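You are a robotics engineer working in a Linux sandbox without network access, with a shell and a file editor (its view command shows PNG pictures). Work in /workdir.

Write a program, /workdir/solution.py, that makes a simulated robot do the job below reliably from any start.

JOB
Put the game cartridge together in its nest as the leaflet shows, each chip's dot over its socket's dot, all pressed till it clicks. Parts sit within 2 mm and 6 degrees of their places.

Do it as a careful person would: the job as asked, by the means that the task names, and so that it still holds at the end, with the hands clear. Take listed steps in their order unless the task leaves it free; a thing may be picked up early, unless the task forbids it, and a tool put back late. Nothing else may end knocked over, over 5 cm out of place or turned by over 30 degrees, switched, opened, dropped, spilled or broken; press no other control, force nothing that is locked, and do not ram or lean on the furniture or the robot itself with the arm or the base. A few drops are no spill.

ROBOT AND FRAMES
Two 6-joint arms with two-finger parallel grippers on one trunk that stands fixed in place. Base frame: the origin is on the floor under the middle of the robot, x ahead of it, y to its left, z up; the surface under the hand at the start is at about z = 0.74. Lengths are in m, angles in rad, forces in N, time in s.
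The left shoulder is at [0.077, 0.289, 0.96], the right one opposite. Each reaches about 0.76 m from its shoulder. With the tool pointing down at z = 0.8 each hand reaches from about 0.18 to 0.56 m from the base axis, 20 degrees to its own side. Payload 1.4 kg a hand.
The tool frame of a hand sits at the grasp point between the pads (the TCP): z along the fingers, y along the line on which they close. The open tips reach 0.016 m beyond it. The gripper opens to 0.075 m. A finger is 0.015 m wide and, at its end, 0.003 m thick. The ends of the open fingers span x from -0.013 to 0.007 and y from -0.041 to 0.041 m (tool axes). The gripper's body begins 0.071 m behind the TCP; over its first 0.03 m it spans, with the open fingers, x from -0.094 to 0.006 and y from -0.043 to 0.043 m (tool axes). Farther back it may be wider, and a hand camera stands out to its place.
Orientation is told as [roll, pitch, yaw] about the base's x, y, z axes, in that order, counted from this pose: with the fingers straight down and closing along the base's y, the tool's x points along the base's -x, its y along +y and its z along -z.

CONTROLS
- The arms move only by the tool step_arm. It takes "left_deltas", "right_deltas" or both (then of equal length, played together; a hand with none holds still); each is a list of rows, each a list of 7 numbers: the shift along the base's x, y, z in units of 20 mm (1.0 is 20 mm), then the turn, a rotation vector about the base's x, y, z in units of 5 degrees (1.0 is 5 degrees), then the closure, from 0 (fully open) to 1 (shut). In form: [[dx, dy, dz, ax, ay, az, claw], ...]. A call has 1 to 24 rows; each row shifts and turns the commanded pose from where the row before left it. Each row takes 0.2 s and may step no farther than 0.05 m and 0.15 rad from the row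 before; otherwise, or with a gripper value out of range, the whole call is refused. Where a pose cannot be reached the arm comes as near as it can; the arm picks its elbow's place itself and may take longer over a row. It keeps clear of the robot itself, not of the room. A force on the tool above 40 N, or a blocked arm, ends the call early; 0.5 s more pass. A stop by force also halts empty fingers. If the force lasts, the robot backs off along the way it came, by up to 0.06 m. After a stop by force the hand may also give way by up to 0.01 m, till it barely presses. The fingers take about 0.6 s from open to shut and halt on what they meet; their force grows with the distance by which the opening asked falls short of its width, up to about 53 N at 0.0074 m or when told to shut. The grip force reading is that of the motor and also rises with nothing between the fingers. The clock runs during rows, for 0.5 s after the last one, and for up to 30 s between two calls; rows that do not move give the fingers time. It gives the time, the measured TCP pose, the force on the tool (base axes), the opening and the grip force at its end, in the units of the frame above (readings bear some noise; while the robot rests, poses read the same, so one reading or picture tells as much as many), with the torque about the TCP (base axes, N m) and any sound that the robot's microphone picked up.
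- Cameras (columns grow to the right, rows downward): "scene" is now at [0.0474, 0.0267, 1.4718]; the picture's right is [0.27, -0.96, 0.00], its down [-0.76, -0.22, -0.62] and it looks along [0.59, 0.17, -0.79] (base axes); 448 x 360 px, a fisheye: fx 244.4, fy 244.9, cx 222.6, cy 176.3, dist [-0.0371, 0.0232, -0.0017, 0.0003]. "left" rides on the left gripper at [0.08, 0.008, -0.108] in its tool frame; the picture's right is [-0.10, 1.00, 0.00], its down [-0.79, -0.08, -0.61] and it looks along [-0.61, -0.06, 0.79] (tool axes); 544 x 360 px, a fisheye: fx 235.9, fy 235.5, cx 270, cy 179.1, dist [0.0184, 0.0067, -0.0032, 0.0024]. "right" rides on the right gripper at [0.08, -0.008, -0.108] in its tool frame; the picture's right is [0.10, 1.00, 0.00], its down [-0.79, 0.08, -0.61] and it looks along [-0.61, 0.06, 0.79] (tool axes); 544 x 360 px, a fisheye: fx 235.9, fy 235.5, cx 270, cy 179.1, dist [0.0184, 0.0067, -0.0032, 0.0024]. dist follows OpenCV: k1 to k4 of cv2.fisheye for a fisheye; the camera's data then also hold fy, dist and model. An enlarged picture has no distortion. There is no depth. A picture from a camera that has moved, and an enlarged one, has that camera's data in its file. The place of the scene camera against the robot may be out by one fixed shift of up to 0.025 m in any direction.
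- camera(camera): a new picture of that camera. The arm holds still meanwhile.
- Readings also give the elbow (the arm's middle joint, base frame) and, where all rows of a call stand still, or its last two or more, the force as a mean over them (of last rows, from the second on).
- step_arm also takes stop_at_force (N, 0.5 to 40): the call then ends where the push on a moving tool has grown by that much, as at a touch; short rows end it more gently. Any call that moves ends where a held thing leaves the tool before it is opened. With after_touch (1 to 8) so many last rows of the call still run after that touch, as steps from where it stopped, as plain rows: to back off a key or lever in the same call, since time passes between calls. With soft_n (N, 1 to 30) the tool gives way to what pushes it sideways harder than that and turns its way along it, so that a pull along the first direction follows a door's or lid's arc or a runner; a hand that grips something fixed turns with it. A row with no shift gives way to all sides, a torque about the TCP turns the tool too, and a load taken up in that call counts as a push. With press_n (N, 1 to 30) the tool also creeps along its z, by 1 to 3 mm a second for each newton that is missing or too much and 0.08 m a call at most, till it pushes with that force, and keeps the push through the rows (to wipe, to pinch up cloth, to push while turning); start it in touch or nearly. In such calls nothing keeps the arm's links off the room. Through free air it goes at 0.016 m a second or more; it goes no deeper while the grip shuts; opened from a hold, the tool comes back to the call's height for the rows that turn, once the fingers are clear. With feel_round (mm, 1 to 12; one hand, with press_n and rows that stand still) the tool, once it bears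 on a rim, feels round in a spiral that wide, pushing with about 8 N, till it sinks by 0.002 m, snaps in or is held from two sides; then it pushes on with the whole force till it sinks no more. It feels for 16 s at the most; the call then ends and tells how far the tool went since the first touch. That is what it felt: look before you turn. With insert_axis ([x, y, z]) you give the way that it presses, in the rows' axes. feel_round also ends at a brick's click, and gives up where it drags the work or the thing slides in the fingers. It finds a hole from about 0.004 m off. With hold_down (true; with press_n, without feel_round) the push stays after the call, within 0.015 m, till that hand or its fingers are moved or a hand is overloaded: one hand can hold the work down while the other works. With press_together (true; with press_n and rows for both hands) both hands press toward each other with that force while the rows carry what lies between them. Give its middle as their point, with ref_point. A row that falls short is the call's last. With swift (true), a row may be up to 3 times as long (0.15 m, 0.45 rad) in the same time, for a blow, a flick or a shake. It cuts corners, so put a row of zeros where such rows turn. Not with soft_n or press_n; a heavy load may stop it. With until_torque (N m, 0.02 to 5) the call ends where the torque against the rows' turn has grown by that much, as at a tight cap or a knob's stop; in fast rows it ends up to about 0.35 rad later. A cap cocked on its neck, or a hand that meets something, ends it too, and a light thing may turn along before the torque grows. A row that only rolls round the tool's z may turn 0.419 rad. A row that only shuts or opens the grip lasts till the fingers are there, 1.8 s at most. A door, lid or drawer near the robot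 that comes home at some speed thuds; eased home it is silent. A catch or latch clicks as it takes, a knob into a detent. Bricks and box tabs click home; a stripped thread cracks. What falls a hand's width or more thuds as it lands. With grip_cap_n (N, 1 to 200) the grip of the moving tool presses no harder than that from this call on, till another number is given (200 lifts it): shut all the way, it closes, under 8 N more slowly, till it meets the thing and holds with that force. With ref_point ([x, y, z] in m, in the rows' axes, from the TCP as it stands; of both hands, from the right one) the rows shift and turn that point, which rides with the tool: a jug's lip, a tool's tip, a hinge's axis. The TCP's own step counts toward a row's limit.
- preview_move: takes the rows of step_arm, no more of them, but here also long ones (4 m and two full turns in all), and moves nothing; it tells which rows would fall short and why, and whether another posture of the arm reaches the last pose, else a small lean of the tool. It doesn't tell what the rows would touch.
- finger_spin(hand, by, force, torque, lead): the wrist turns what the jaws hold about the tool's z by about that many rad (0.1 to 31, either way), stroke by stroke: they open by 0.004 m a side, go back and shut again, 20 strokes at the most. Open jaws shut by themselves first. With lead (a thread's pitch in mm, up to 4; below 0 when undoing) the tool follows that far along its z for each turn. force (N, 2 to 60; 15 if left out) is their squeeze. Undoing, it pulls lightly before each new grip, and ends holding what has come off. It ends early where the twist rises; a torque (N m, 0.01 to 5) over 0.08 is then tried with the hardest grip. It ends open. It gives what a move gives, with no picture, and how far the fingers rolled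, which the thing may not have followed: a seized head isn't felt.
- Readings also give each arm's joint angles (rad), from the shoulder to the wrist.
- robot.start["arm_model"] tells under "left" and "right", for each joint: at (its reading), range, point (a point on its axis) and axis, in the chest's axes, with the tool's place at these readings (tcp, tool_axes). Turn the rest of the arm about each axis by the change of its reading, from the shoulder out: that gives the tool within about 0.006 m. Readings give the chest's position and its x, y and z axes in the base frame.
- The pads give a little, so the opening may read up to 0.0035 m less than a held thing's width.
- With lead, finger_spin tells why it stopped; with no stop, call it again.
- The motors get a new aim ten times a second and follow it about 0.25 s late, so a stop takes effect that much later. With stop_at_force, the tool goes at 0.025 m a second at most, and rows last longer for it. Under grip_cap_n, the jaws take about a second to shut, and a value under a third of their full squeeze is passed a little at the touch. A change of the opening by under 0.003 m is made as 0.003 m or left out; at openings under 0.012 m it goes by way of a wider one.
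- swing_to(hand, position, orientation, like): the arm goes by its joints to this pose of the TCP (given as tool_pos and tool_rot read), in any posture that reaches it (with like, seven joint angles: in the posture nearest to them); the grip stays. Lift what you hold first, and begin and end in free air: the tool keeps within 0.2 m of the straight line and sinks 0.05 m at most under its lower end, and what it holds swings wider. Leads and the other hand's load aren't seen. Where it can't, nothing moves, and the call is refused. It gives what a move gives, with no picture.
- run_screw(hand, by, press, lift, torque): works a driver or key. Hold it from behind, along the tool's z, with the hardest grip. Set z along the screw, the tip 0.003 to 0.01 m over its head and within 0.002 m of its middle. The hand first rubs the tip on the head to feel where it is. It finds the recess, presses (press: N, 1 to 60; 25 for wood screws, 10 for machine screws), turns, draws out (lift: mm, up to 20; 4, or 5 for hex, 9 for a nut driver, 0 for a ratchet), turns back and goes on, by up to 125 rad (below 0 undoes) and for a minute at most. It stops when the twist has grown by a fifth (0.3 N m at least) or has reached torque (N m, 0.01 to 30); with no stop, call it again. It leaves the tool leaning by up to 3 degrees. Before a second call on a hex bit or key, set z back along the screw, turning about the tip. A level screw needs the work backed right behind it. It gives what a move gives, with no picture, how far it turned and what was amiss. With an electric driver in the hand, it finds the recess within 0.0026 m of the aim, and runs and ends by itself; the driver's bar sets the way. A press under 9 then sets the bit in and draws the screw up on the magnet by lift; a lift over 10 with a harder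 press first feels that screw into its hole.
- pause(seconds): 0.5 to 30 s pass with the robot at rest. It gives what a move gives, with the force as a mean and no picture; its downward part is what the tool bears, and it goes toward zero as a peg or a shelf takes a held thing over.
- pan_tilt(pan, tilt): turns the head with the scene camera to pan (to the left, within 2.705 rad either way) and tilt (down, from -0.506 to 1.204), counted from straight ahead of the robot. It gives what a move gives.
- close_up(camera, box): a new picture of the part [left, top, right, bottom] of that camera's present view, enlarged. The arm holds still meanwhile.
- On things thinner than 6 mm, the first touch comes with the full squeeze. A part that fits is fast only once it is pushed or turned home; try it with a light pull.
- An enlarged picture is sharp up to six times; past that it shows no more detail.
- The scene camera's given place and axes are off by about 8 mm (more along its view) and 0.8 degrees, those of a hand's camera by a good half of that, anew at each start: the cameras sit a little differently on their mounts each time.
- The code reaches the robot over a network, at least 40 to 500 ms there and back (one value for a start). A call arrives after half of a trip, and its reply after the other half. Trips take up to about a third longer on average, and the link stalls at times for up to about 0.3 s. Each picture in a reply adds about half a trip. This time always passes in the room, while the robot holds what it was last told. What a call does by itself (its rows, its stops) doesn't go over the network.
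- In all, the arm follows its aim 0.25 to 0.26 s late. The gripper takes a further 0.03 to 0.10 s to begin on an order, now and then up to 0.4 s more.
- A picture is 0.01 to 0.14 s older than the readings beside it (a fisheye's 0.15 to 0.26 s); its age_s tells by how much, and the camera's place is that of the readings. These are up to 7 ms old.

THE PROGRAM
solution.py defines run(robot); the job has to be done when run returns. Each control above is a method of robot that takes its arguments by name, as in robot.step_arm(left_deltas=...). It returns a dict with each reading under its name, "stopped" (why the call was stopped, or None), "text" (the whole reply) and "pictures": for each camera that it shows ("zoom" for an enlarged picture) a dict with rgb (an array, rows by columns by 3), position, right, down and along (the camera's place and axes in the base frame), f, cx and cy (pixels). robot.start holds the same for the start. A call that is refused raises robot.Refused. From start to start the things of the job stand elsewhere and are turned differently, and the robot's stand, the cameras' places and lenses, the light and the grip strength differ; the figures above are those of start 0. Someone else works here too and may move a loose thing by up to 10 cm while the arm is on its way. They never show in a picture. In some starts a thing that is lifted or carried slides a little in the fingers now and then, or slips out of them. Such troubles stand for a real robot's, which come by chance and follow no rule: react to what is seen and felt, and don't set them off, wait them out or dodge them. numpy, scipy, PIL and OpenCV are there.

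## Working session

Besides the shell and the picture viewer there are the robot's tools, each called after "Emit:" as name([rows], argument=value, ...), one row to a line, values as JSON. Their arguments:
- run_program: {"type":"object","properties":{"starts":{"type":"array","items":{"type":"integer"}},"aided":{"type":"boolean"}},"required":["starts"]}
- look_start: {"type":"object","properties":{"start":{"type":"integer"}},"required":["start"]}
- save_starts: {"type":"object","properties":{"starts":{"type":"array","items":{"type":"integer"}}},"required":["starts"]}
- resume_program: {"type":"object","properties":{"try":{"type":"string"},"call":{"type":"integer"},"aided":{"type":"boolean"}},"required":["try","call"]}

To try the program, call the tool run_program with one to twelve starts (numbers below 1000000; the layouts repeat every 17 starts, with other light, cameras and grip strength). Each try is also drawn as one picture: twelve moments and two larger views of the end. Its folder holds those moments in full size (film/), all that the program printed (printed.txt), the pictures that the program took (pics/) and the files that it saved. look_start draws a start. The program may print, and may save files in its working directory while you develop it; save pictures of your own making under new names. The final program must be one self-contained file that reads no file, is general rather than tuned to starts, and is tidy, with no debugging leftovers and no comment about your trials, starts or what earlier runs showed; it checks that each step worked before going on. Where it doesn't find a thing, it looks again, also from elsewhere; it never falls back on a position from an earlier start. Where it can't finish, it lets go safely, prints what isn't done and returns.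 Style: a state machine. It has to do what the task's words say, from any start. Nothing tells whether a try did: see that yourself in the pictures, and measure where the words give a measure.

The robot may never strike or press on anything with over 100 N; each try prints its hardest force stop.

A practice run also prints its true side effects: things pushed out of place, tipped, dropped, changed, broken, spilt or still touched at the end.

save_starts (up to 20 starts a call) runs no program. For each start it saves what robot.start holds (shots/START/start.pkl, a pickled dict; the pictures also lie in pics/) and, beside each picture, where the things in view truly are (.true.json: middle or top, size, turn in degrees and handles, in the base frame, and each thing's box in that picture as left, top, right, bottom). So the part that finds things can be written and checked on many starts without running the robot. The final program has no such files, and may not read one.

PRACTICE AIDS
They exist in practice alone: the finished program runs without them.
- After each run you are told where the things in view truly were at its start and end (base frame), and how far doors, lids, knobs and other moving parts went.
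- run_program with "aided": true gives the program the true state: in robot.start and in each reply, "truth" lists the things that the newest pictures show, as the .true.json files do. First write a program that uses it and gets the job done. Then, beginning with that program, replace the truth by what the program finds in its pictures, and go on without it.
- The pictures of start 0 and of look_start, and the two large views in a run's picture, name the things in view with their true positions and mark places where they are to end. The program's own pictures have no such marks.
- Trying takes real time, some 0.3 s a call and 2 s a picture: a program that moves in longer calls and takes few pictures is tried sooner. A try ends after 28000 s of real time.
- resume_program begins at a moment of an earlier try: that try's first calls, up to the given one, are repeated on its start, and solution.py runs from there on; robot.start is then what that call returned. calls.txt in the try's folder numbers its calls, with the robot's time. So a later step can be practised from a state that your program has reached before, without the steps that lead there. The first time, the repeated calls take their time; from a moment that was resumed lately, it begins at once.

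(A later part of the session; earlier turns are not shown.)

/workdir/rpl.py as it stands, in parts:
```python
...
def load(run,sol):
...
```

Emit:
run_program(starts=[76,77,79,80,81,82,83,84,85,86,89,90])

```text
start 76: the program ran to its end; ended at 520 s after 461 calls; force stops 0; side effects: none; picture: runs/044_start76/film.png
truly, at the start (base frame, m): cartridge board middle [0.495, 0.25, 0.763], turned 90.0 degrees; game chip middle [0.51, -0.015, 0.762], turned -90.0 degrees; save chip middle [0.44, -0.015, 0.762], turned 90.0 degrees; lock chip middle [0.37, -0.015, 0.762], turned 0.0 degrees; coin cell middle [0.475, -0.08, 0.759], turned -90.0 degrees; tin shield middle [0.405, -0.08, 0.759], turned -90.0 degrees; cartridge front shell middle [0.394, 0.279, 0.754], turned -153.0 degrees; teal job tray middle [0.425, 0.11, 0.767], turned -90.0 degrees; cartridge back shell middle [0.46, 0.11, 0.76], turned -90.0 degrees; white parts box inner wall middle [0.372, -0.6, 0.741], turned to 0.0 degrees (shut 90.0, open 0.0); white parts box wall top middle [0.372, -0.625, 0.741], turned to -0.0 degrees (shut 90.0, open 0.0); white parts box right front ear middle [0.263, -0.649, 0.741], turned to -0.0 degrees (shut 90.0, open 0.0); white parts box front wall middle [0.372, -0.651, 0.741], turned to -0.0 degrees (shut 90.0, open 0.0); leaflet middle [0.68, 0.11, 0.873], turned -90.0 degrees; white parts box left front ear middle [0.481, -0.649, 0.741], turned to -0.0 degrees (shut 90.0, open 0.0); white parts box right side middle [0.263, -0.75, 0.741], turned to 0.0 degrees (shut 90.0, open 0.0)
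truly, at the end (base frame, m): cartridge board middle [0.459, 0.11, 0.763], turned -90.0 degrees; game chip middle [0.473, 0.118, 0.766], turned -90.0 degrees; save chip middle [0.446, 0.123, 0.766], turned -89.0 degrees; lock chip middle [0.446, 0.098, 0.766], turned -91.0 degrees; coin cell middle [0.472, 0.082, 0.764], turned -118.0 degrees; tin shield middle [0.445, 0.079, 0.764], turned -90.0 degrees; cartridge front shell middle [0.459, 0.11, 0.768], turned -90.0 degrees; white parts box inner wall middle [0.372, -0.6, 0.741], turned to 0.0 degrees (shut 90.0, open 0.0); white parts box wall top middle [0.372, -0.625, 0.741], turned to -0.0 degrees (shut 90.0, open 0.0); white parts box right front ear middle [0.263, -0.649, 0.741], turned to -0.0 degrees (shut 90.0, open 0.0); white parts box front wall middle [0.372, -0.651, 0.741], turned to -0.0 degrees (shut 90.0, open 0.0); white parts box left front ear middle [0.481, -0.649, 0.741], turned to -0.0 degrees (shut 90.0, open 0.0); teal job tray middle [0.425, 0.11, 0.767], turned -90.0 degrees; cartridge back shell middle [0.459, 0.11, 0.76], turned -90.0 degrees; white parts box right side middle [0.263, -0.75, 0.741], turned to 0.0 degrees (shut 90.0, open 0.0); white parts box middle [0.372, -0.75, 0.741], turned -180.0 degrees
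truly, parts that move: white parts box inner wall turns from 90 (shut) to 0 (open) degrees: 0 at the start, 0 to 0 on the way, 0 at the end; white parts box wall top turns from 90 (shut) to 0 (open) degrees: -0 at the start, -0 to -0 on the way, -0 at the end; white parts box right front ear turns from 90 (shut) to 0 (open) degrees: -0 at the start, -0 to -0 on the way, -0 at the end; white parts box front wall turns from 90 (shut) to 0 (open) degrees: -0 at the start, -0 to -0 on the way, -0 at the end; white parts box left front ear turns from 90 (shut) to 0 (open) degrees: -0 at the start, -0 to -0 on the way, -0 at the end; white parts box right side turns from 90 (shut) to 0 (open) degrees: 0 at the start, 0 to 0 on the way, 0 at the end
The cartridge is together.

start 77: the program ran to its end; ended at 655 s after 429 calls; force stops 0; side effects: none; picture: runs/044_start77/film.png
truly, at the start (base frame, m): cartridge board middle [0.495, 0.2, 0.763], turned 90.0 degrees; game chip middle [0.51, -0.065, 0.762], turned -90.0 degrees; save chip middle [0.44, -0.065, 0.762], turned 90.0 degrees; lock chip middle [0.37, -0.065, 0.762], turned 0.0 degrees; coin cell middle [0.475, -0.13, 0.759], turned -90.0 degrees; tin shield middle [0.405, -0.13, 0.759], turned -90.0 degrees; cartridge front shell middle [0.309, 0.164, 0.754], turned 148.0 degrees; teal job tray middle [0.425, 0.06, 0.767], turned -90.0 degrees; cartridge back shell middle [0.46, 0.06, 0.76], turned -90.0 degrees; white parts box inner wall middle [0.372, -0.65, 0.741], turned to 0.0 degrees (shut 90.0, open 0.0); white parts box wall top middle [0.372, -0.675, 0.741], turned to -0.0 degrees (shut 90.0, open 0.0); white parts box right front ear middle [0.263, -0.698, 0.741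], turned to -0.0 degrees (shut 90.0, open 0.0); white parts box front wall middle [0.372, -0.701, 0.741], turned to -0.0 degrees (shut 90.0, open 0.0); leaflet middle [0.68, 0.06, 0.873], turned -90.0 degrees; white parts box left front ear middle [0.481, -0.698, 0.741], turned to -0.0 degrees (shut 90.0, open 0.0); white parts box right side middle [0.263, -0.8, 0.741], turned to 0.0 degrees (shut 90.0, open 0.0)
truly, at the end (base frame, m): cartridge board middle [0.46, 0.06, 0.763], turned -90.0 degrees; game chip middle [0.473, 0.068, 0.766], turned -90.0 degrees; save chip middle [0.446, 0.073, 0.766], turned -90.0 degrees; lock chip middle [0.447, 0.048, 0.766], turned -90.0 degrees; coin cell middle [0.473, 0.032, 0.764], turned -41.0 degrees; tin shield middle [0.446, 0.029, 0.764], turned -89.0 degrees; cartridge front shell middle [0.46, 0.06, 0.768], turned -90.0 degrees; white parts box inner wall middle [0.372, -0.65, 0.741], turned to 0.0 degrees (shut 90.0, open 0.0); white parts box wall top middle [0.372, -0.675, 0.741], turned to -0.0 degrees (shut 90.0, open 0.0); white parts box right front ear middle [0.263, -0.698, 0.741], turned to -0.0 degrees (shut 90.0, open 0.0); white parts box front wall middle [0.372, -0.701, 0.741], turned to -0.0 degrees (shut 90.0, open 0.0); white parts box left front ear middle [0.481, -0.698, 0.741], turned to -0.0 degrees (shut 90.0, open 0.0); teal job tray middle [0.425, 0.06, 0.767], turned -90.0 degrees; cartridge back shell middle [0.46, 0.06, 0.76], turned -90.0 degrees
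truly, parts that move: white parts box inner wall turns from 90 (shut) to 0 (open) degrees: 0 at the start, 0 to 0 on the way, 0 at the end; white parts box wall top turns from 90 (shut) to 0 (open) degrees: -0 at the start, -0 to -0 on the way, -0 at the end; white parts box right front ear turns from 90 (shut) to 0 (open) degrees: -0 at the start, -0 to -0 on the way, -0 at the end; white parts box front wall turns from 90 (shut) to 0 (open) degrees: -0 at the start, -0 to -0 on the way, -0 at the end; white parts box left front ear turns from 90 (shut) to 0 (open) degrees: -0 at the start, -0 to -0 on the way, -0 at the end; white parts box right side turns from 90 (shut) to 0 (open) degrees: 0 at the start, 0 to 0 on the way, 0 at the end
The cartridge is together.

start 79: the program ran to its end; ended at 530 s after 488 calls; force stops 0; side effects: none; picture: runs/044_start79/film.png
truly, at the start (base frame, m): cartridge board middle [0.495, 0.15, 0.763], turned 90.0 degrees; game chip middle [0.51, -0.115, 0.762], turned -90.0 degrees; save chip middle [0.44, -0.115, 0.762], turned 90.0 degrees; lock chip middle [0.37, -0.115, 0.762], turned 0.0 degrees; coin cell middle [0.475, -0.18, 0.759], turned -90.0 degrees; tin shield middle [0.405, -0.18, 0.759], turned -90.0 degrees; cartridge front shell middle [0.387, 0.0, 0.754], turned -90.0 degrees; teal job tray middle [0.425, 0.01, 0.767], turned -90.0 degrees; cartridge back shell middle [0.46, 0.01, 0.76], turned -90.0 degrees; white parts box inner wall middle [0.372, -0.7, 0.741], turned to 0.0 degrees (shut 90.0, open 0.0); white parts box right front ear middle [0.263, -0.749, 0.741], turned to -0.0 degrees (shut 90.0, open 0.0); white parts box wall top middle [0.372, -0.725, 0.741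], turned to -0.0 degrees (shut 90.0, open 0.0); white parts box front wall middle [0.372, -0.751, 0.741], turned to -0.0 degrees (shut 90.0, open 0.0); leaflet middle [0.68, 0.01, 0.873], turned -90.0 degrees; white parts box left front ear middle [0.481, -0.749, 0.741], turned to -0.0 degrees (shut 90.0, open 0.0); white parts box right side middle [0.263, -0.85, 0.741], turned to 0.0 degrees (shut 90.0, open 0.0)
truly, at the end (base frame, m): cartridge board middle [0.46, 0.01, 0.763], turned -90.0 degrees; game chip middle [0.473, 0.018, 0.766], turned -90.0 degrees; save chip middle [0.446, 0.023, 0.766], turned -91.0 degrees; lock chip middle [0.447, -0.001, 0.766], turned -90.0 degrees; coin cell middle [0.473, -0.018, 0.764], turned -28.0 degrees; tin shield middle [0.446, -0.02, 0.764], turned 90.0 degrees; cartridge front shell middle [0.459, 0.01, 0.768], turned -90.0 degrees; white parts box inner wall middle [0.372, -0.7, 0.741], turned to 0.0 degrees (shut 90.0, open 0.0); white parts box wall top middle [0.372, -0.725, 0.741], turned to -0.0 degrees (shut 90.0, open 0.0); white parts box right front ear middle [0.263, -0.749, 0.741], turned to -0.0 degrees (shut 90.0, open 0.0); white parts box front wall middle [0.372, -0.751, 0.741], turned to -0.0 degrees (shut 90.0, open 0.0); teal job tray middle [0.425, 0.01, 0.767], turned -90.0 degrees; cartridge back shell middle [0.459, 0.01, 0.76], turned -90.0 degrees
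truly, parts that move: white parts box inner wall turns from 90 (shut) to 0 (open) degrees: 0 at the start, 0 to 0 on the way, 0 at the end; white parts box right front ear turns from 90 (shut) to 0 (open) degrees: -0 at the start, -0 to -0 on the way, -0 at the end; white parts box wall top turns from 90 (shut) to 0 (open) degrees: -0 at the start, -0 to -0 on the way, -0 at the end; white parts box front wall turns from 90 (shut) to 0 (open) degrees: -0 at the start, -0 to -0 on the way, -0 at the end; white parts box left front ear turns from 90 (shut) to 0 (open) degrees: -0 at the start, -0 to -0 on the way, -0 at the end; white parts box right side turns from 90 (shut) to 0 (open) degrees: 0 at the start, 0 to 0 on the way, 0 at the end
The cartridge is together.

start 80: the program ran to its end; ended at 417 s after 372 calls; force stops 0; side effects: none; picture: runs/044_start80/film.png
truly, at the start (base frame, m): cartridge board middle [0.395, 0.1, 0.763], turned 90.0 degrees; game chip middle [0.41, -0.165, 0.762], turned -90.0 degrees; save chip middle [0.34, -0.165, 0.762], turned 90.0 degrees; lock chip middle [0.27, -0.165, 0.762], turned 0.0 degrees; coin cell middle [0.375, -0.23, 0.759], turned -90.0 degrees; tin shield middle [0.305, -0.23, 0.759], turned -90.0 degrees; cartridge front shell middle [0.233, 0.071, 0.754], turned -148.0 degrees; cartridge back shell middle [0.36, -0.04, 0.76], turned -90.0 degrees; teal job tray middle [0.325, -0.04, 0.767], turned -90.0 degrees; leaflet middle [0.58, -0.04, 0.873], turned -90.0 degrees
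truly, at the end (base frame, m): cartridge board middle [0.36, -0.04, 0.763], turned -90.0 degrees; game chip middle [0.373, -0.032, 0.766], turned -90.0 degrees; save chip middle [0.346, -0.027, 0.766], turned -89.0 degrees; lock chip middle [0.347, -0.052, 0.766], turned -92.0 degrees; coin cell middle [0.373, -0.068, 0.764], turned -20.0 degrees; tin shield middle [0.346, -0.071, 0.764], turned 90.0 degrees; cartridge front shell middle [0.36, -0.04, 0.768], turned -90.0 degrees; white parts box inner wall middle [0.272, -0.75, 0.741], turned to 0.0 degrees (shut 90.0, open 0.0); cartridge back shell middle [0.36, -0.04, 0.76], turned -90.0 degrees; teal job tray middle [0.325, -0.04, 0.767], turned -90.0 degrees; white parts box wall top middle [0.272, -0.775, 0.741], turned to -0.0 degrees (shut 90.0, open 0.0)
truly, parts that move: white parts box inner wall turns from 90 (shut) to 0 (open) degrees: 0 at the start, 0 to 0 on the way, 0 at the end; white parts box wall top turns from 90 (shut) to 0 (open) degrees: -0 at the start, -0 to -0 on the way, -0 at the end; white parts box front wall turns from 90 (shut) to 0 (open) degrees: -0 at the start, -0 to -0 on the way, -0 at the end
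The cartridge is together.

start 81: the program ran to its end; ended at 566 s after 496 calls; force stops 0; side effects: none; picture: runs/044_start81/film.png
truly, at the start (base frame, m): cartridge board middle [0.545, 0.05, 0.763], turned 90.0 degrees; game chip middle [0.56, -0.215, 0.762], turned -90.0 degrees; save chip middle [0.49, -0.215, 0.762], turned 90.0 degrees; lock chip middle [0.42, -0.215, 0.762], turned 0.0 degrees; coin cell middle [0.525, -0.28, 0.759], turned -90.0 degrees; tin shield middle [0.455, -0.28, 0.759], turned -90.0 degrees; cartridge front shell middle [0.454, 0.128, 0.754], turned -90.0 degrees
truly, at the end (base frame, m): cartridge board middle [0.51, -0.09, 0.763], turned -90.0 degrees; game chip middle [0.524, -0.082, 0.766], turned -90.0 degrees; save chip middle [0.497, -0.077, 0.766], turned -90.0 degrees; lock chip middle [0.497, -0.102, 0.766], turned -91.0 degrees; coin cell middle [0.523, -0.118, 0.764], turned 106.0 degrees; tin shield middle [0.496, -0.121, 0.764], turned 92.0 degrees; cartridge front shell middle [0.51, -0.09, 0.768], turned -90.0 degrees; teal job tray middle [0.475, -0.09, 0.767], turned -90.0 degrees; cartridge back shell middle [0.51, -0.09, 0.76], turned -90.0 degrees
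The cartridge is together.

start 82: the program ran to its end; ended at 784 s after 482 calls; force stops 0; side effects: none; picture: runs/044_start82/film.png
truly, at the start (base frame, m): cartridge board middle [0.545, 0.2, 0.763], turned 90.0 degrees; game chip middle [0.56, -0.065, 0.762], turned -90.0 degrees; save chip middle [0.49, -0.065, 0.762], turned 90.0 degrees; lock chip middle [0.42, -0.065, 0.762], turned 0.0 degrees; coin cell middle [0.525, -0.13, 0.759], turned -90.0 degrees; tin shield middle [0.455, -0.13, 0.759], turned -90.0 degrees; cartridge front shell middle [0.352, -0.05, 0.754], turned -73.0 degrees; teal job tray middle [0.475, 0.06, 0.767], turned -90.0 degrees; cartridge back shell middle [0.51, 0.06, 0.76], turned -90.0 degrees
truly, at the end (base frame, m): cartridge board middle [0.51, 0.06, 0.763], turned -90.0 degrees; save chip middle [0.497, 0.073, 0.766], turned -90.0 degrees; lock chip middle [0.497, 0.049, 0.766], turned -90.0 degrees; coin cell middle [0.523, 0.032, 0.764], turned -15.0 degrees; tin shield middle [0.496, 0.03, 0.764], turned -89.0 degrees; cartridge front shell middle [0.51, 0.06, 0.768], turned -90.0 degrees; white parts box inner wall middle [0.422, -0.65, 0.741], turned to 0.0 degrees (shut 90.0, open 0.0); white parts box right front ear middle [0.313, -0.699, 0.741], turned to -0.0 degrees (shut 90.0, open 0.0); white parts box wall top middle [0.422, -0.675, 0.741], turned to -0.0 degrees (shut 90.0, open 0.0); white parts box front wall middle [0.422, -0.701, 0.741], turned to -0.0 degrees (shut 90.0, open 0.0); teal job tray middle [0.475, 0.06, 0.767], turned -90.0 degrees; white parts box left front ear middle [0.531, -0.699, 0.741], turned to -0.0 degrees (shut 90.0, open 0.0)
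truly, parts that move: white parts box inner wall turns from 90 (shut) to 0 (open) degrees: 0 at the start, 0 to 0 on the way, 0 at the end; white parts box right front ear turns from 90 (shut) to 0 (open) degrees: -0 at the start, -0 to -0 on the way, -0 at the end; white parts box wall top turns from 90 (shut) to 0 (open) degrees: -0 at the start, -0 to -0 on the way, -0 at the end; white parts box front wall turns from 90 (shut) to 0 (open) degrees: -0 at the start, -0 to -0 on the way, -0 at the end; white parts box left front ear turns from 90 (shut) to 0 (open) degrees: -0 at the start, -0 to -0 on the way, -0 at the end
The cartridge is together.

start 83: the program ran to its end; ended at 574 s after 471 calls; force stops 0; side effects: none; picture: runs/044_start83/film.png
truly, at the start (base frame, m): cartridge board middle [0.445, 0.2, 0.763], turned 90.0 degrees; game chip middle [0.46, -0.065, 0.762], turned -90.0 degrees; save chip middle [0.39, -0.065, 0.762], turned 90.0 degrees; lock chip middle [0.32, -0.065, 0.762], turned 0.0 degrees; coin cell middle [0.425, -0.13, 0.759], turned -90.0 degrees; tin shield middle [0.355, -0.13, 0.759], turned -90.0 degrees; cartridge front shell middle [0.415, 0.293, 0.753], turned 175.0 degrees; cartridge back shell middle [0.41, 0.06, 0.76], turned -90.0 degrees; teal job tray middle [0.375, 0.06, 0.767], turned -90.0 degrees; leaflet middle [0.63, 0.06, 0.873], turned -90.0 degrees; white parts box inner wall middle [0.322, -0.65, 0.741], turned to 0.0 degrees (shut 90.0, open 0.0); white parts box wall top middle [0.322, -0.675, 0.741], turned to -0.0 degrees (shut 90.0, open 0.0); white parts box front wall middle [0.322, -0.701, 0.741], turned to -0.0 degrees (shut 90.0, open 0.0); white parts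 box right front ear middle [0.213, -0.699, 0.741], turned to -0.0 degrees (shut 90.0, open 0.0); white parts box left front ear middle [0.431, -0.699, 0.741], turned to -0.0 degrees (shut 90.0, open 0.0)
truly, at the end (base frame, m): cartridge board middle [0.41, 0.06, 0.763], turned -90.0 degrees; game chip middle [0.424, 0.068, 0.766], turned -90.0 degrees; save chip middle [0.397, 0.073, 0.766], turned -91.0 degrees; lock chip middle [0.397, 0.048, 0.766], turned -92.0 degrees; coin cell middle [0.423, 0.032, 0.764], turned -24.0 degrees; tin shield middle [0.396, 0.029, 0.764], turned -90.0 degrees; cartridge front shell middle [0.411, 0.06, 0.768], turned -90.0 degrees; white parts box inner wall middle [0.322, -0.65, 0.741], turned to 0.0 degrees (shut 90.0, open 0.0); white parts box wall top middle [0.322, -0.675, 0.741], turned to -0.0 degrees (shut 90.0, open 0.0); white parts box front wall middle [0.322, -0.701, 0.741], turned to -0.0 degrees (shut 90.0, open 0.0); white parts box right front ear middle [0.213, -0.699, 0.741], turned to -0.0 degrees (shut 90.0, open 0.0); white parts box left front ear middle [0.431, -0.699, 0.741], turned to -0.0 degrees (shut 90.0, open 0.0); teal job tray middle [0.375, 0.06, 0.767], turned -90.0 degrees; cartridge back shell middle [0.411, 0.06, 0.76], turned -90.0 degrees
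truly, parts that move: white parts box inner wall turns from 90 (shut) to 0 (open) degrees: 0 at the start, 0 to 0 on the way, 0 at the end; white parts box wall top turns from 90 (shut) to 0 (open) degrees: -0 at the start, -0 to -0 on the way, -0 at the end; white parts box front wall turns from 90 (shut) to 0 (open) degrees: -0 at the start, -0 to -0 on the way, -0 at the end; white parts box right front ear turns from 90 (shut) to 0 (open) degrees: -0 at the start, -0 to -0 on the way, -0 at the end; white parts box left front ear turns from 90 (shut) to 0 (open) degrees: -0 at the start, -0 to -0 on the way, -0 at the end
The cartridge is together.

start 84: the program ran to its end; ended at 476 s after 411 calls; force stops 0; side effects: none; picture: runs/044_start84/film.png
truly, at the start (base frame, m): cartridge board middle [0.495, 0.15, 0.763], turned 90.0 degrees; game chip middle [0.51, -0.115, 0.762], turned -90.0 degrees; save chip middle [0.44, -0.115, 0.762], turned 90.0 degrees; lock chip middle [0.37, -0.115, 0.762], turned 0.0 degrees; coin cell middle [0.475, -0.18, 0.759], turned -90.0 degrees; tin shield middle [0.405, -0.18, 0.759], turned -90.0 degrees; cartridge front shell middle [0.327, -0.014, 0.754], turned -81.0 degrees; teal job tray middle [0.425, 0.01, 0.767], turned -90.0 degrees; cartridge back shell middle [0.46, 0.01, 0.76], turned -90.0 degrees; leaflet middle [0.68, 0.01, 0.873], turned -90.0 degrees
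truly, at the end (base frame, m): cartridge board middle [0.46, 0.011, 0.763], turned -90.0 degrees; game chip middle [0.473, 0.019, 0.766], turned -90.0 degrees; save chip middle [0.446, 0.024, 0.766], turned -91.0 degrees; lock chip middle [0.447, -0.001, 0.766], turned -90.0 degrees; coin cell middle [0.472, -0.017, 0.764], turned -24.0 degrees; tin shield middle [0.445, -0.02, 0.764], turned 89.0 degrees; cartridge front shell middle [0.46, 0.01, 0.768], turned -90.0 degrees; white parts box inner wall middle [0.372, -0.7, 0.741], turned to 0.0 degrees (shut 90.0, open 0.0); white parts box wall top middle [0.372, -0.725, 0.741], turned to -0.0 degrees (shut 90.0, open 0.0); white parts box right front ear middle [0.263, -0.749, 0.741], turned to -0.0 degrees (shut 90.0, open 0.0); white parts box front wall middle [0.372, -0.751, 0.741], turned to -0.0 degrees (shut 90.0, open 0.0)
truly, parts that move: white parts box inner wall turns from 90 (shut) to 0 (open) degrees: 0 at the start, 0 to 0 on the way, 0 at the end; white parts box wall top turns from 90 (shut) to 0 (open) degrees: -0 at the start, -0 to -0 on the way, -0 at the end; white parts box front wall turns from 90 (shut) to 0 (open) degrees: -0 at the start, -0 to -0 on the way, -0 at the end; white parts box right front ear turns from 90 (shut) to 0 (open) degrees: -0 at the start, -0 to -0 on the way, -0 at the end
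The cartridge is together.

start 85: the program ran to its end; ended at 428 s after 386 calls; force stops 0; side effects: none; picture: runs/044_start85/film.png
truly, at the start (base frame, m): cartridge board middle [0.395, 0.15, 0.763], turned 90.0 degrees; game chip middle [0.41, -0.115, 0.762], turned -90.0 degrees; save chip middle [0.34, -0.115, 0.762], turned 90.0 degrees; lock chip middle [0.27, -0.115, 0.762], turned 0.0 degrees; coin cell middle [0.375, -0.18, 0.759], turned -90.0 degrees; tin shield middle [0.305, -0.18, 0.759], turned -90.0 degrees; cartridge front shell middle [0.231, 0.008, 0.754], turned 46.0 degrees; cartridge back shell middle [0.36, 0.01, 0.76], turned -90.0 degrees; teal job tray middle [0.325, 0.01, 0.767], turned -90.0 degrees; leaflet middle [0.58, 0.01, 0.873], turned -90.0 degrees
truly, at the end (base frame, m): cartridge board middle [0.36, 0.01, 0.763], turned -90.0 degrees; game chip middle [0.373, 0.018, 0.766], turned -90.0 degrees; save chip middle [0.346, 0.023, 0.766], turned -91.0 degrees; lock chip middle [0.347, -0.001, 0.766], turned -90.0 degrees; coin cell middle [0.373, -0.018, 0.764], turned -29.0 degrees; tin shield middle [0.346, -0.02, 0.764], turned 88.0 degrees; cartridge front shell middle [0.36, 0.01, 0.768], turned -90.0 degrees; white parts box inner wall middle [0.272, -0.7, 0.741], turned to 0.0 degrees (shut 90.0, open 0.0); white parts box wall top middle [0.272, -0.725, 0.741], turned to -0.0 degrees (shut 90.0, open 0.0); white parts box front wall middle [0.272, -0.751, 0.741], turned to -0.0 degrees (shut 90.0, open 0.0); white parts box right front ear middle [0.163, -0.748, 0.741], turned to -0.0 degrees (shut 90.0, open 0.0); white parts box left front ear middle [0.381, -0.748, 0.741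], turned to -0.0 degrees (shut 90.0, open 0.0); teal job tray middle [0.325, 0.01, 0.767], turned -90.0 degrees
truly, parts that move: white parts box inner wall turns from 90 (shut) to 0 (open) degrees: 0 at the start, 0 to 0 on the way, 0 at the end; white parts box wall top turns from 90 (shut) to 0 (open) degrees: -0 at the start, -0 to -0 on the way, -0 at the end; white parts box front wall turns from 90 (shut) to 0 (open) degrees: -0 at the start, -0 to -0 on the way, -0 at the end; white parts box right front ear turns from 90 (shut) to 0 (open) degrees: -0 at the start, -0 to -0 on the way, -0 at the end; white parts box left front ear turns from 90 (shut) to 0 (open) degrees: -0 at the start, -0 to -0 on the way, -0 at the end
The cartridge is together.

start 86: the program ran to its end; ended at 540 s after 362 calls; force stops 0; side effects: none; picture: runs/044_start86/film.png
truly, at the start (base frame, m): cartridge board middle [0.395, 0.25, 0.763], turned 90.0 degrees; game chip middle [0.41, -0.015, 0.762], turned -90.0 degrees; save chip middle [0.34, -0.015, 0.762], turned 90.0 degrees; lock chip middle [0.27, -0.015, 0.762], turned 0.0 degrees; coin cell middle [0.375, -0.08, 0.759], turned -90.0 degrees; tin shield middle [0.305, -0.08, 0.759], turned -90.0 degrees; cartridge front shell middle [0.254, 0.125, 0.754], turned -32.0 degrees; cartridge back shell middle [0.36, 0.11, 0.76], turned -90.0 degrees; teal job tray middle [0.325, 0.11, 0.767], turned -90.0 degrees; leaflet middle [0.58, 0.11, 0.873], turned -90.0 degrees
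truly, at the end (base frame, m): cartridge board middle [0.36, 0.111, 0.763], turned -90.0 degrees; game chip middle [0.373, 0.119, 0.766], turned -91.0 degrees; save chip middle [0.346, 0.124, 0.766], turned -90.0 degrees; lock chip middle [0.347, 0.099, 0.766], turned -89.0 degrees; coin cell middle [0.373, 0.083, 0.764], turned -143.0 degrees; tin shield middle [0.346, 0.08, 0.764], turned -91.0 degrees; cartridge front shell middle [0.36, 0.11, 0.768], turned -90.0 degrees; white parts box inner wall middle [0.272, -0.6, 0.741], turned to 0.0 degrees (shut 90.0, open 0.0); white parts box wall top middle [0.272, -0.625, 0.741], turned to -0.0 degrees (shut 90.0, open 0.0); white parts box front wall middle [0.272, -0.651, 0.741], turned to -0.0 degrees (shut 90.0, open 0.0); white parts box right front ear middle [0.163, -0.649, 0.741], turned to -0.0 degrees (shut 90.0, open 0.0); white parts box left front ear middle [0.381, -0.649, 0.741], turned to -0.0 degrees (shut 90.0, open 0.0); teal job tray middle [0.325, 0.11, 0.767], turned -90.0 degrees; cartridge back shell middle [0.36, 0.11, 0.76], turned -90.0 degrees; white parts box middle [0.272, -0.75, 0.741], turned -180.0 degrees; white parts box right side middle [0.163, -0.75, 0.741], turned to 0.0 degrees (shut 90.0, open 0.0)
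truly, parts that move: white parts box inner wall turns from 90 (shut) to 0 (open) degrees: 0 at the start, 0 to 0 on the way, 0 at the end; white parts box wall top turns from 90 (shut) to 0 (open) degrees: -0 at the start, -0 to -0 on the way, -0 at the end; white parts box front wall turns from 90 (shut) to 0 (open) degrees: -0 at the start, -0 to -0 on the way, -0 at the end; white parts box right front ear turns from 90 (shut) to 0 (open) degrees: -0 at the start, -0 to -0 on the way, -0 at the end; white parts box left front ear turns from 90 (shut) to 0 (open) degrees: -0 at the start, -0 to -0 on the way, -0 at the end; white parts box right side turns from 90 (shut) to 0 (open) degrees: 0 at the start, 0 to 0 on the way, 0 at the end; white parts box left side turns from 90 (shut) to 0 (open) degrees: 0 at the start, 0 to 0 on the way, 0 at the end
The cartridge is together.

start 89: the program ran to its end; ended at 498 s after 446 calls; force stops 0; side effects: none; picture: runs/044_start89/film.png
truly, at the start (base frame, m): cartridge board middle [0.545, 0.05, 0.763], turned 90.0 degrees; game chip middle [0.56, -0.215, 0.762], turned -90.0 degrees; save chip middle [0.49, -0.215, 0.762], turned 90.0 degrees; lock chip middle [0.42, -0.215, 0.762], turned 0.0 degrees; coin cell middle [0.525, -0.28, 0.759], turned -90.0 degrees; tin shield middle [0.455, -0.28, 0.759], turned -90.0 degrees; cartridge front shell middle [0.381, 0.026, 0.754], turned 138.0 degrees; teal job tray middle [0.475, -0.09, 0.767], turned -90.0 degrees; cartridge back shell middle [0.51, -0.09, 0.76], turned -90.0 degrees; white parts box inner wall middle [0.422, -0.8, 0.741], turned to 0.0 degrees (shut 90.0, open 0.0); white parts box right front ear middle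 [0.313, -0.849, 0.741], turned to -0.0 degrees (shut 90.0, open 0.0); white parts box wall top middle [0.422, -0.825, 0.741], turned to -0.0 degrees (shut 90.0, open 0.0)
truly, at the end (base frame, m): cartridge board middle [0.51, -0.09, 0.763], turned -90.0 degrees; game chip middle [0.523, -0.082, 0.766], turned -90.0 degrees; save chip middle [0.496, -0.077, 0.766], turned -91.0 degrees; lock chip middle [0.497, -0.102, 0.766], turned -89.0 degrees; coin cell middle [0.523, -0.118, 0.764], turned -17.0 degrees; tin shield middle [0.496, -0.121, 0.764], turned -89.0 degrees; cartridge front shell middle [0.51, -0.09, 0.768], turned -90.0 degrees; teal job tray middle [0.475, -0.09, 0.767], turned -90.0 degrees; cartridge back shell middle [0.51, -0.09, 0.76], turned -90.0 degrees
truly, parts that move: white parts box inner wall turns from 90 (shut) to 0 (open) degrees: 0 at the start, 0 to 0 on the way, 0 at the end; white parts box right front ear turns from 90 (shut) to 0 (open) degrees: -0 at the start, -0 to -0 on the way, -0 at the end; white parts box wall top turns from 90 (shut) to 0 (open) degrees: -0 at the start, -0 to -0 on the way, -0 at the end
The cartridge is together.

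start 90: the program ran to its end; ended at 731 s after 563 calls; force stops 0; side effects: none; picture: runs/044_start90/film.png
truly, at the start (base frame, m): cartridge board middle [0.545, 0.15, 0.763], turned 90.0 degrees; game chip middle [0.56, -0.115, 0.762], turned -90.0 degrees; save chip middle [0.49, -0.115, 0.762], turned 90.0 degrees; lock chip middle [0.42, -0.115, 0.762], turned 0.0 degrees; coin cell middle [0.525, -0.18, 0.759], turned -90.0 degrees; tin shield middle [0.455, -0.18, 0.759], turned -90.0 degrees; cartridge front shell middle [0.413, 0.221, 0.754], turned -176.0 degrees; teal job tray middle [0.475, 0.01, 0.767], turned -90.0 degrees; cartridge back shell middle [0.51, 0.01, 0.76], turned -90.0 degrees; white parts box inner wall middle [0.422, -0.7, 0.741], turned to 0.0 degrees (shut 90.0, open 0.0); white parts box right front ear middle [0.313, -0.748, 0.741], turned to -0.0 degrees (shut 90.0, open 0.0); white parts box wall top middle [0.422, -0.725, 0.741], turned to -0.0 degrees (shut 90.0, open 0.0); white parts box front wall middle [0.422, -0.751, 0.741], turned to -0.0 degrees (shut 90.0, open 0.0); white parts box right side middle [0.313, -0.85, 0.741], turned to 0.0 degrees (shut 90.0, open 0.0); white parts box left front ear middle [0.531, -0.748, 0.741], turned to -0.0 degrees (shut 90.0, open 0.0)
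truly, at the end (base frame, m): cartridge board middle [0.51, 0.01, 0.763], turned -90.0 degrees; game chip middle [0.524, 0.018, 0.766], turned -90.0 degrees; save chip middle [0.497, 0.023, 0.766], turned -90.0 degrees; lock chip middle [0.497, -0.001, 0.766], turned -90.0 degrees; coin cell middle [0.523, -0.018, 0.764], turned -98.0 degrees; tin shield middle [0.496, -0.02, 0.764], turned -90.0 degrees; cartridge front shell middle [0.51, 0.01, 0.768], turned -90.0 degrees; white parts box inner wall middle [0.422, -0.7, 0.741], turned to 0.0 degrees (shut 90.0, open 0.0); white parts box right front ear middle [0.313, -0.748, 0.741], turned to -0.0 degrees (shut 90.0, open 0.0); white parts box wall top middle [0.422, -0.725, 0.741], turned to -0.0 degrees (shut 90.0, open 0.0); white parts box front wall middle [0.422, -0.751, 0.741], turned to -0.0 degrees (shut 90.0, open 0.0)
truly, parts that move: white parts box inner wall turns from 90 (shut) to 0 (open) degrees: 0 at the start, 0 to 0 on the way, 0 at the end; white parts box right front ear turns from 90 (shut) to 0 (open) degrees: -0 at the start, -0 to -0 on the way, -0 at the end; white parts box wall top turns from 90 (shut) to 0 (open) degrees: -0 at the start, -0 to -0 on the way, -0 at the end; white parts box front wall turns from 90 (shut) to 0 (open) degrees: -0 at the start, -0 to -0 on the way, -0 at the end; white parts box right side turns from 90 (shut) to 0 (open) degrees: 0 at the start, 0 to 0 on the way, 0 at the end; white parts box left front ear turns from 90 (shut) to 0 (open) degrees: -0 at the start, -0 to -0 on the way, -0 at the end
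The cartridge is together.
```

```bash
cd /workdir && cp solution.py final044.py && head -12 runs/044_start82/calls.txt | cut -c1-220; for d in runs/044_start*; do echo "$d $(cat $d/printed.txt | tr '\n' ' ' | cut -c1-200)"; grep -io "heard[^;]*\|left the tool\|stopped[^;]*" $d/calls.txt | cut -c1-80 | sort | uniq -c; done; ls runs/044_start82 runs/044_start82/film; ls runs/044_start82/pics | tail -5; cmp solution.py runs/044_start82/solution.py && echo same
```

```text
1 3.0 s step_arm
2 6.2 s step_arm
3 7.7 s pan_tilt
4 8.1 s close_up
5 9.1 s close_up
6 10.0 s close_up
7 10.9 s close_up
8 16.5 s step_arm
9 16.9 s close_up
10 17.6 s close_up
11 23.4 s step_arm
12 29.1 s step_arm
runs/044_start76 The cartridge is together. 
runs/044_start77 The cartridge is together. 
runs/044_start79 The cartridge is together. 
runs/044_start80 The cartridge is together. 
runs/044_start81 The cartridge is together. 
runs/044_start82 The cartridge is together. 
runs/044_start83 The cartridge is together. 
runs/044_start84 The cartridge is together. 
runs/044_start85 The cartridge is together. 
runs/044_start86 The cartridge is together. 
runs/044_start89 The cartridge is together. 
runs/044_start90 The cartridge is together. 
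runs/044_start82:
calls.txt
film
film.png
pics
printed.txt
solution.py

runs/044_start82/film:
00_0s.png
01_42s.png
02_68s.png
03_105s.png
04_147s.png
05_184s.png
06_260s.png
07_328s.png
08_456s.png
09_632s.png
10_703s.png
11_784s.png
521_zoom.png
529_zoom.json
529_zoom.png
530_zoom.json
530_zoom.png
same
```

View /workdir/runs/044_start82/film.png

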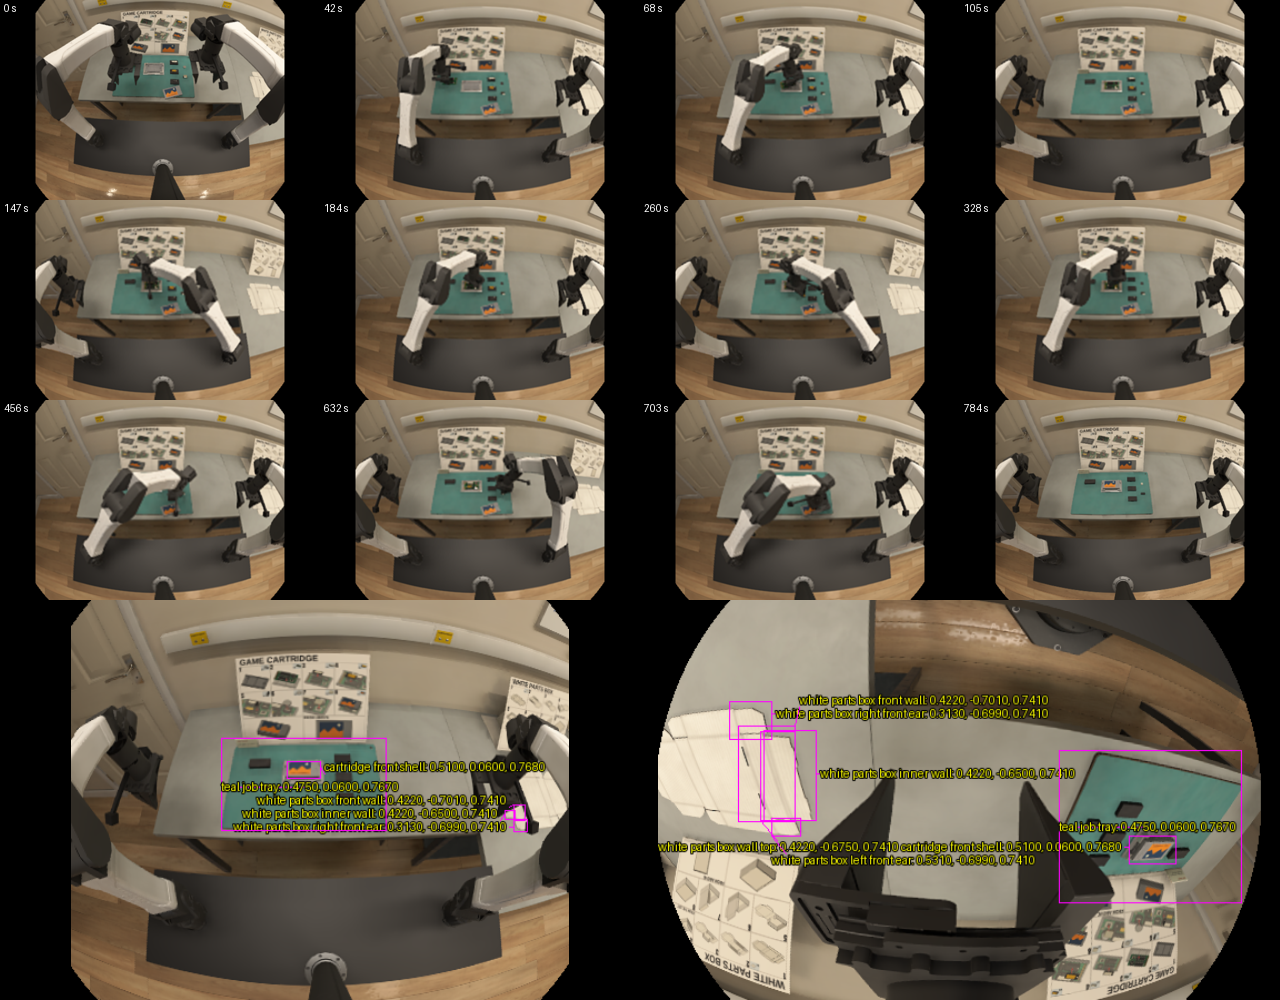

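```bash
cd /workdir && cat runs/044_start82/pics/530_zoom.json; echo; cat sh.py; cat > pre.py <<'E'
import glob,json,cv2,numpy as np,sys
from sh import sheet
nest={76:(.46,.11),77:(.46,.06),79:(.46,.01),80:(.36,-.04),81:(.51,-.09),82:(.51,.06),83:(.41,.06),84:(.46,.01),85:(.36,.01),86:(.36,.11),89:(.51,-.09),90:(.51,.01)}
ims=[];lab=[]
for s,(x,y) in nest.items():
    fs=sorted(glob.glob(f'runs/044_start{s}/pics/*_zoom.png'),key=lambda f:int(f.split('/')[-1].split('_')[0]))
    J=[json.load(open(f[:-3]+'json')) for f in fs]
    head=[int(f.split('/')[-1].split('_')[0]) for f,j in zip(fs,J) if j['position'][2]>1.3]
    # last picture that looks at the nest and shows little orange label
    best=None
    for f,j in zip(fs,J):
        p,a=np.array(j['position']),np.array(j['along'])
        hit=p+a*(0.765-p[2])/a[2]
        if p[2]<1.3 and np.hypot(hit[0]-x,hit[1]-y)<0.06:
            im=cv2.imread(f);hsv=cv2.cvtColor(im,cv2.COLOR_BGR2HSV)
            blue=((hsv[...,0]>105)&(hsv[...,0]<140)&(hsv[...,1]>70)&(hsv[...,2]>40)).mean()
            if blue<0.01: best=(f,im)
    print(s,len(fs),'head pics',head,best[0])
    ims.append(best[1]);lab.append(s)
W=np.vstack([np.hstack([cv2.putText(cv2.resize(i,(440,440)),str(l),(5,25),0,0.8,(0,255,255),2) for i,l in zip(ims[k:k+4],lab[k:k+4])]) for k in (0,4,8)])
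cv2.imwrite('v/pre.png',W)
E
python3 pre.py
```

```text
{"position": [0.5496, 0.1213, 0.9184], "right": [0.8181, -0.5738, 0.0373], "down": [-0.4748, -0.6375, 0.6068], "along": [-0.3243, -0.5141, -0.794], "f": 466.7, "cx": 271.8, "cy": 410.9, "age_s": 0.201}
import sys
from dv import *
def sheet(ims,cols,size,name='a',tags=None):
    out=[]
    for k,im in enumerate(ims):
        s=size/max(im.shape[:2]);a=cv2.resize(im,None,fx=s,fy=s,interpolation=cv2.INTER_AREA if s<1 else cv2.INTER_CUBIC)
        b=np.zeros((size,size,3),np.uint8);b[:a.shape[0],:a.shape[1]]=a[:size,:size]
        if tags: cv2.putText(b,str(tags[k]),(3,14),0,.5,(255,0,255),1)
        out.append(b)
    while len(out)%cols: out.append(out[0]*0)
    save(name,np.vstack([np.hstack(out[i:i+cols]) for i in range(0,len(out),cols)]))
if __name__=='__main__':
    P=load(sys.argv[1])['pics'];cols=int(sys.argv[2]);size=int(sys.argv[3]);ix=eval('np.r_['+sys.argv[4]+']') if len(sys.argv)>4 else range(len(P))
    ix=[i for i in ix if i<len(P)]
    sheet([(255*(P[i]['pic']['rgb']/255.)**.8).astype(np.uint8) for i in ix],cols,size,'a',[f"{i} {P[i]['tag']}" for i in ix])
76 185 head pics [5, 6, 7, 8] runs/044_start76/pics/504_zoom.png
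77 172 head pics [5, 6, 7, 8] runs/044_start77/pics/418_zoom.png
79 200 head pics [5, 6, 7, 8] runs/044_start79/pics/449_zoom.png
80 151 head pics [5, 6, 7, 8, 360, 361] runs/044_start80/pics/410_zoom.png
81 197 head pics [5, 6, 7, 8] runs/044_start81/pics/466_zoom.png
82 196 head pics [5, 6, 7, 8] runs/044_start82/pics/529_zoom.png
83 192 head pics [5, 6, 7, 8] runs/044_start83/pics/514_zoom.png
84 164 head pics [5, 6, 7, 8] runs/044_start84/pics/412_zoom.png
85 152 head pics [5, 6, 7, 8] runs/044_start85/pics/362_zoom.png
86 143 head pics [5, 6, 7, 8] runs/044_start86/pics/340_zoom.png
89 179 head pics [5, 6, 7, 8] runs/044_start89/pics/438_zoom.png
90 231 head pics [5, 6, 7, 8, 261, 262, 263, 264, 265, 266, 267, 268, 269, 270] runs/044_start90/pics/613_zoom.png
```

View /workdir/v/pre.png

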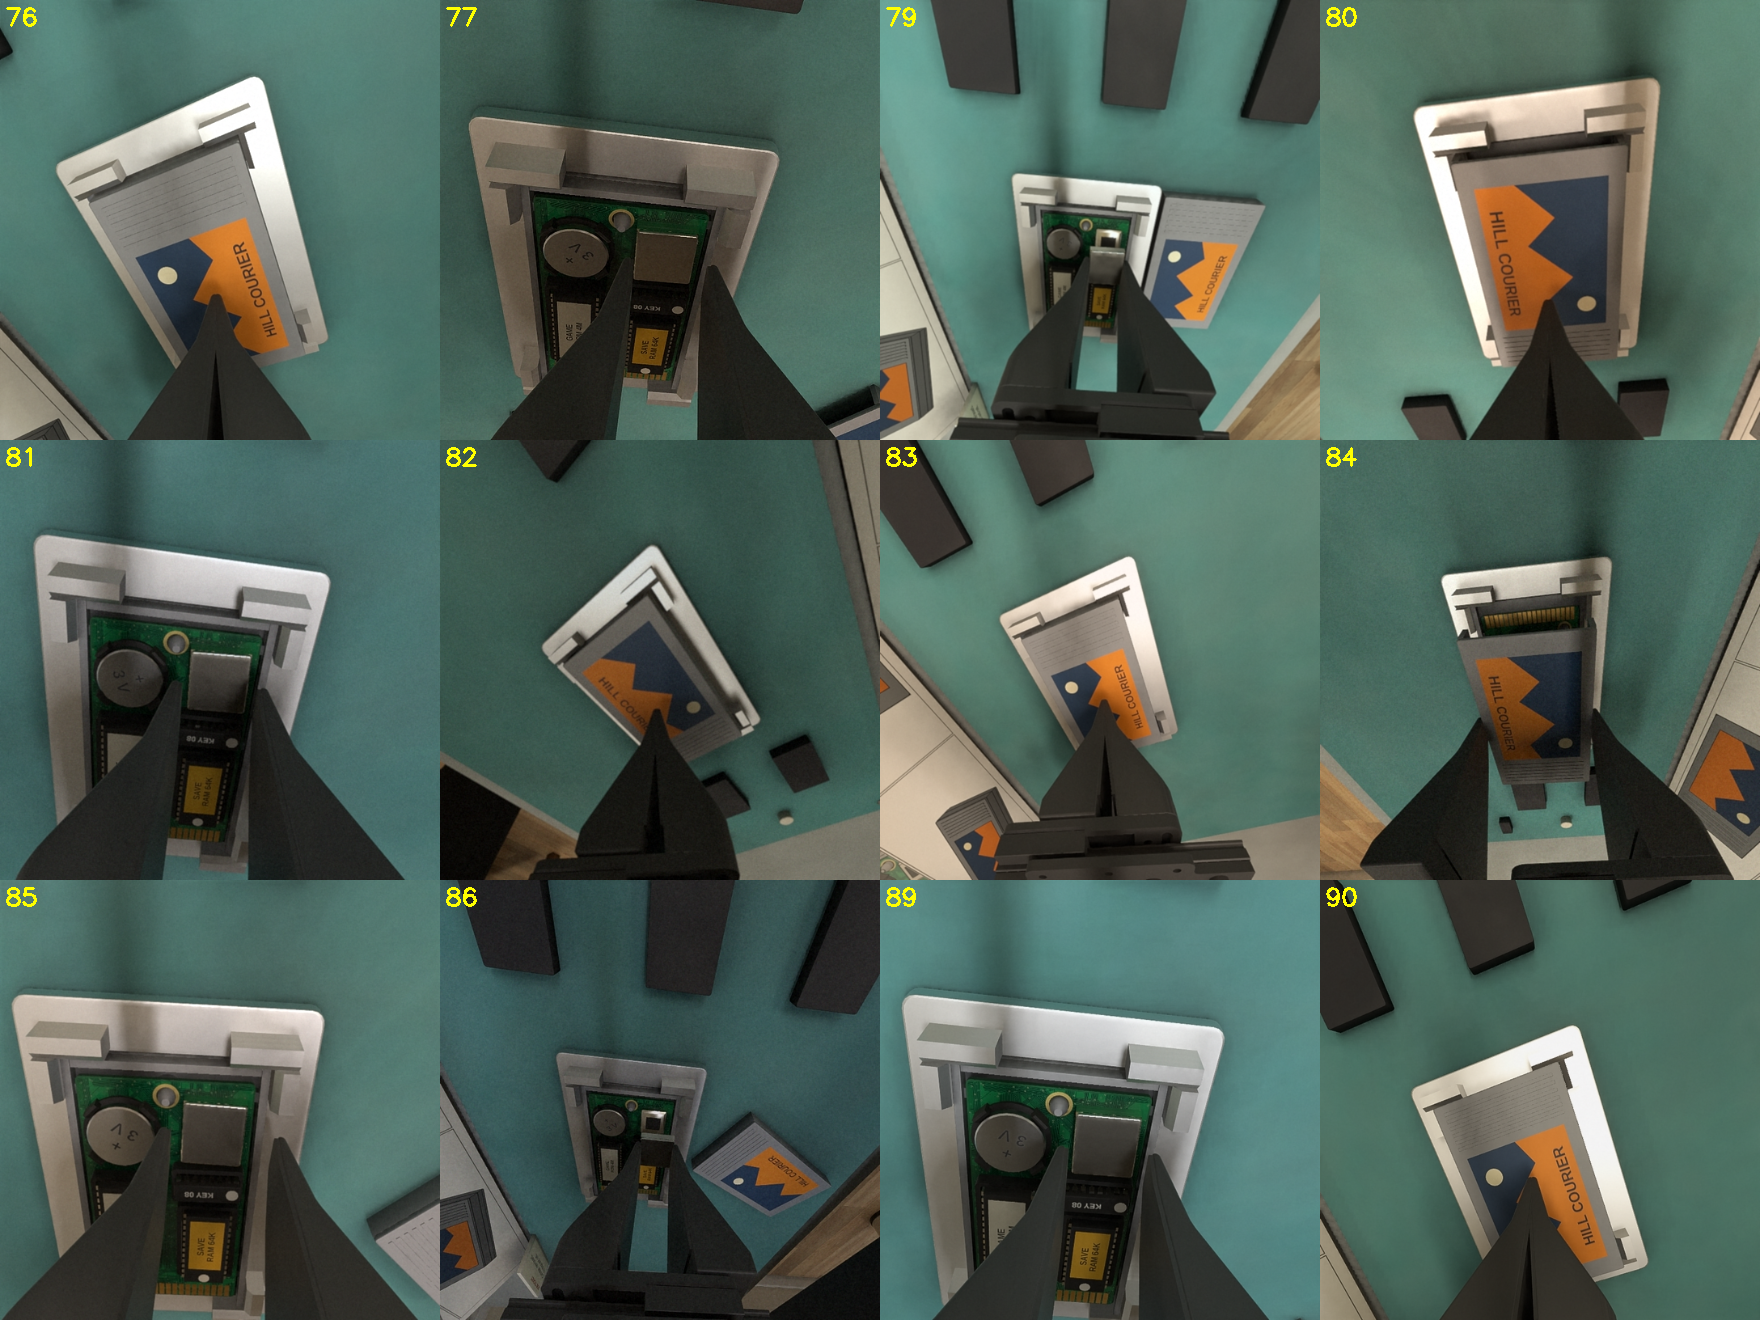

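```bash
cd /workdir && cat > cs.py <<'E'
import glob,cv2,numpy as np,sys
run,lo,hi,step,cols,size=sys.argv[1],*map(int,sys.argv[2:7])
fs=sorted(glob.glob(f'runs/{run}/pics/*_zoom.png'),key=lambda f:int(f.split('/')[-1].split('_')[0]))
n=lambda f:int(f.split('/')[-1].split('_')[0])
fs=[f for f in fs if lo<=n(f)<=hi][::step]
ims=[cv2.putText(cv2.resize((255*(cv2.imread(f)/255.)**.75).astype(np.uint8),(size,size),interpolation=cv2.INTER_AREA),str(n(f)),(3,14),0,0.5,(0,255,255),1) for f in fs]
while len(ims)%cols: ims.append(ims[0]*0)
cv2.imwrite('v/'+(sys.argv[7] if len(sys.argv)>7 else 'a')+'.png',np.vstack([np.hstack(ims[k:k+cols]) for k in range(0,len(ims),cols)]))
E
python3 cs.py 044_start82 70 480 2 11 160 s82; python3 cs.py 044_start90 200 330 1 9 190 s90
```

```text
(no output)
```

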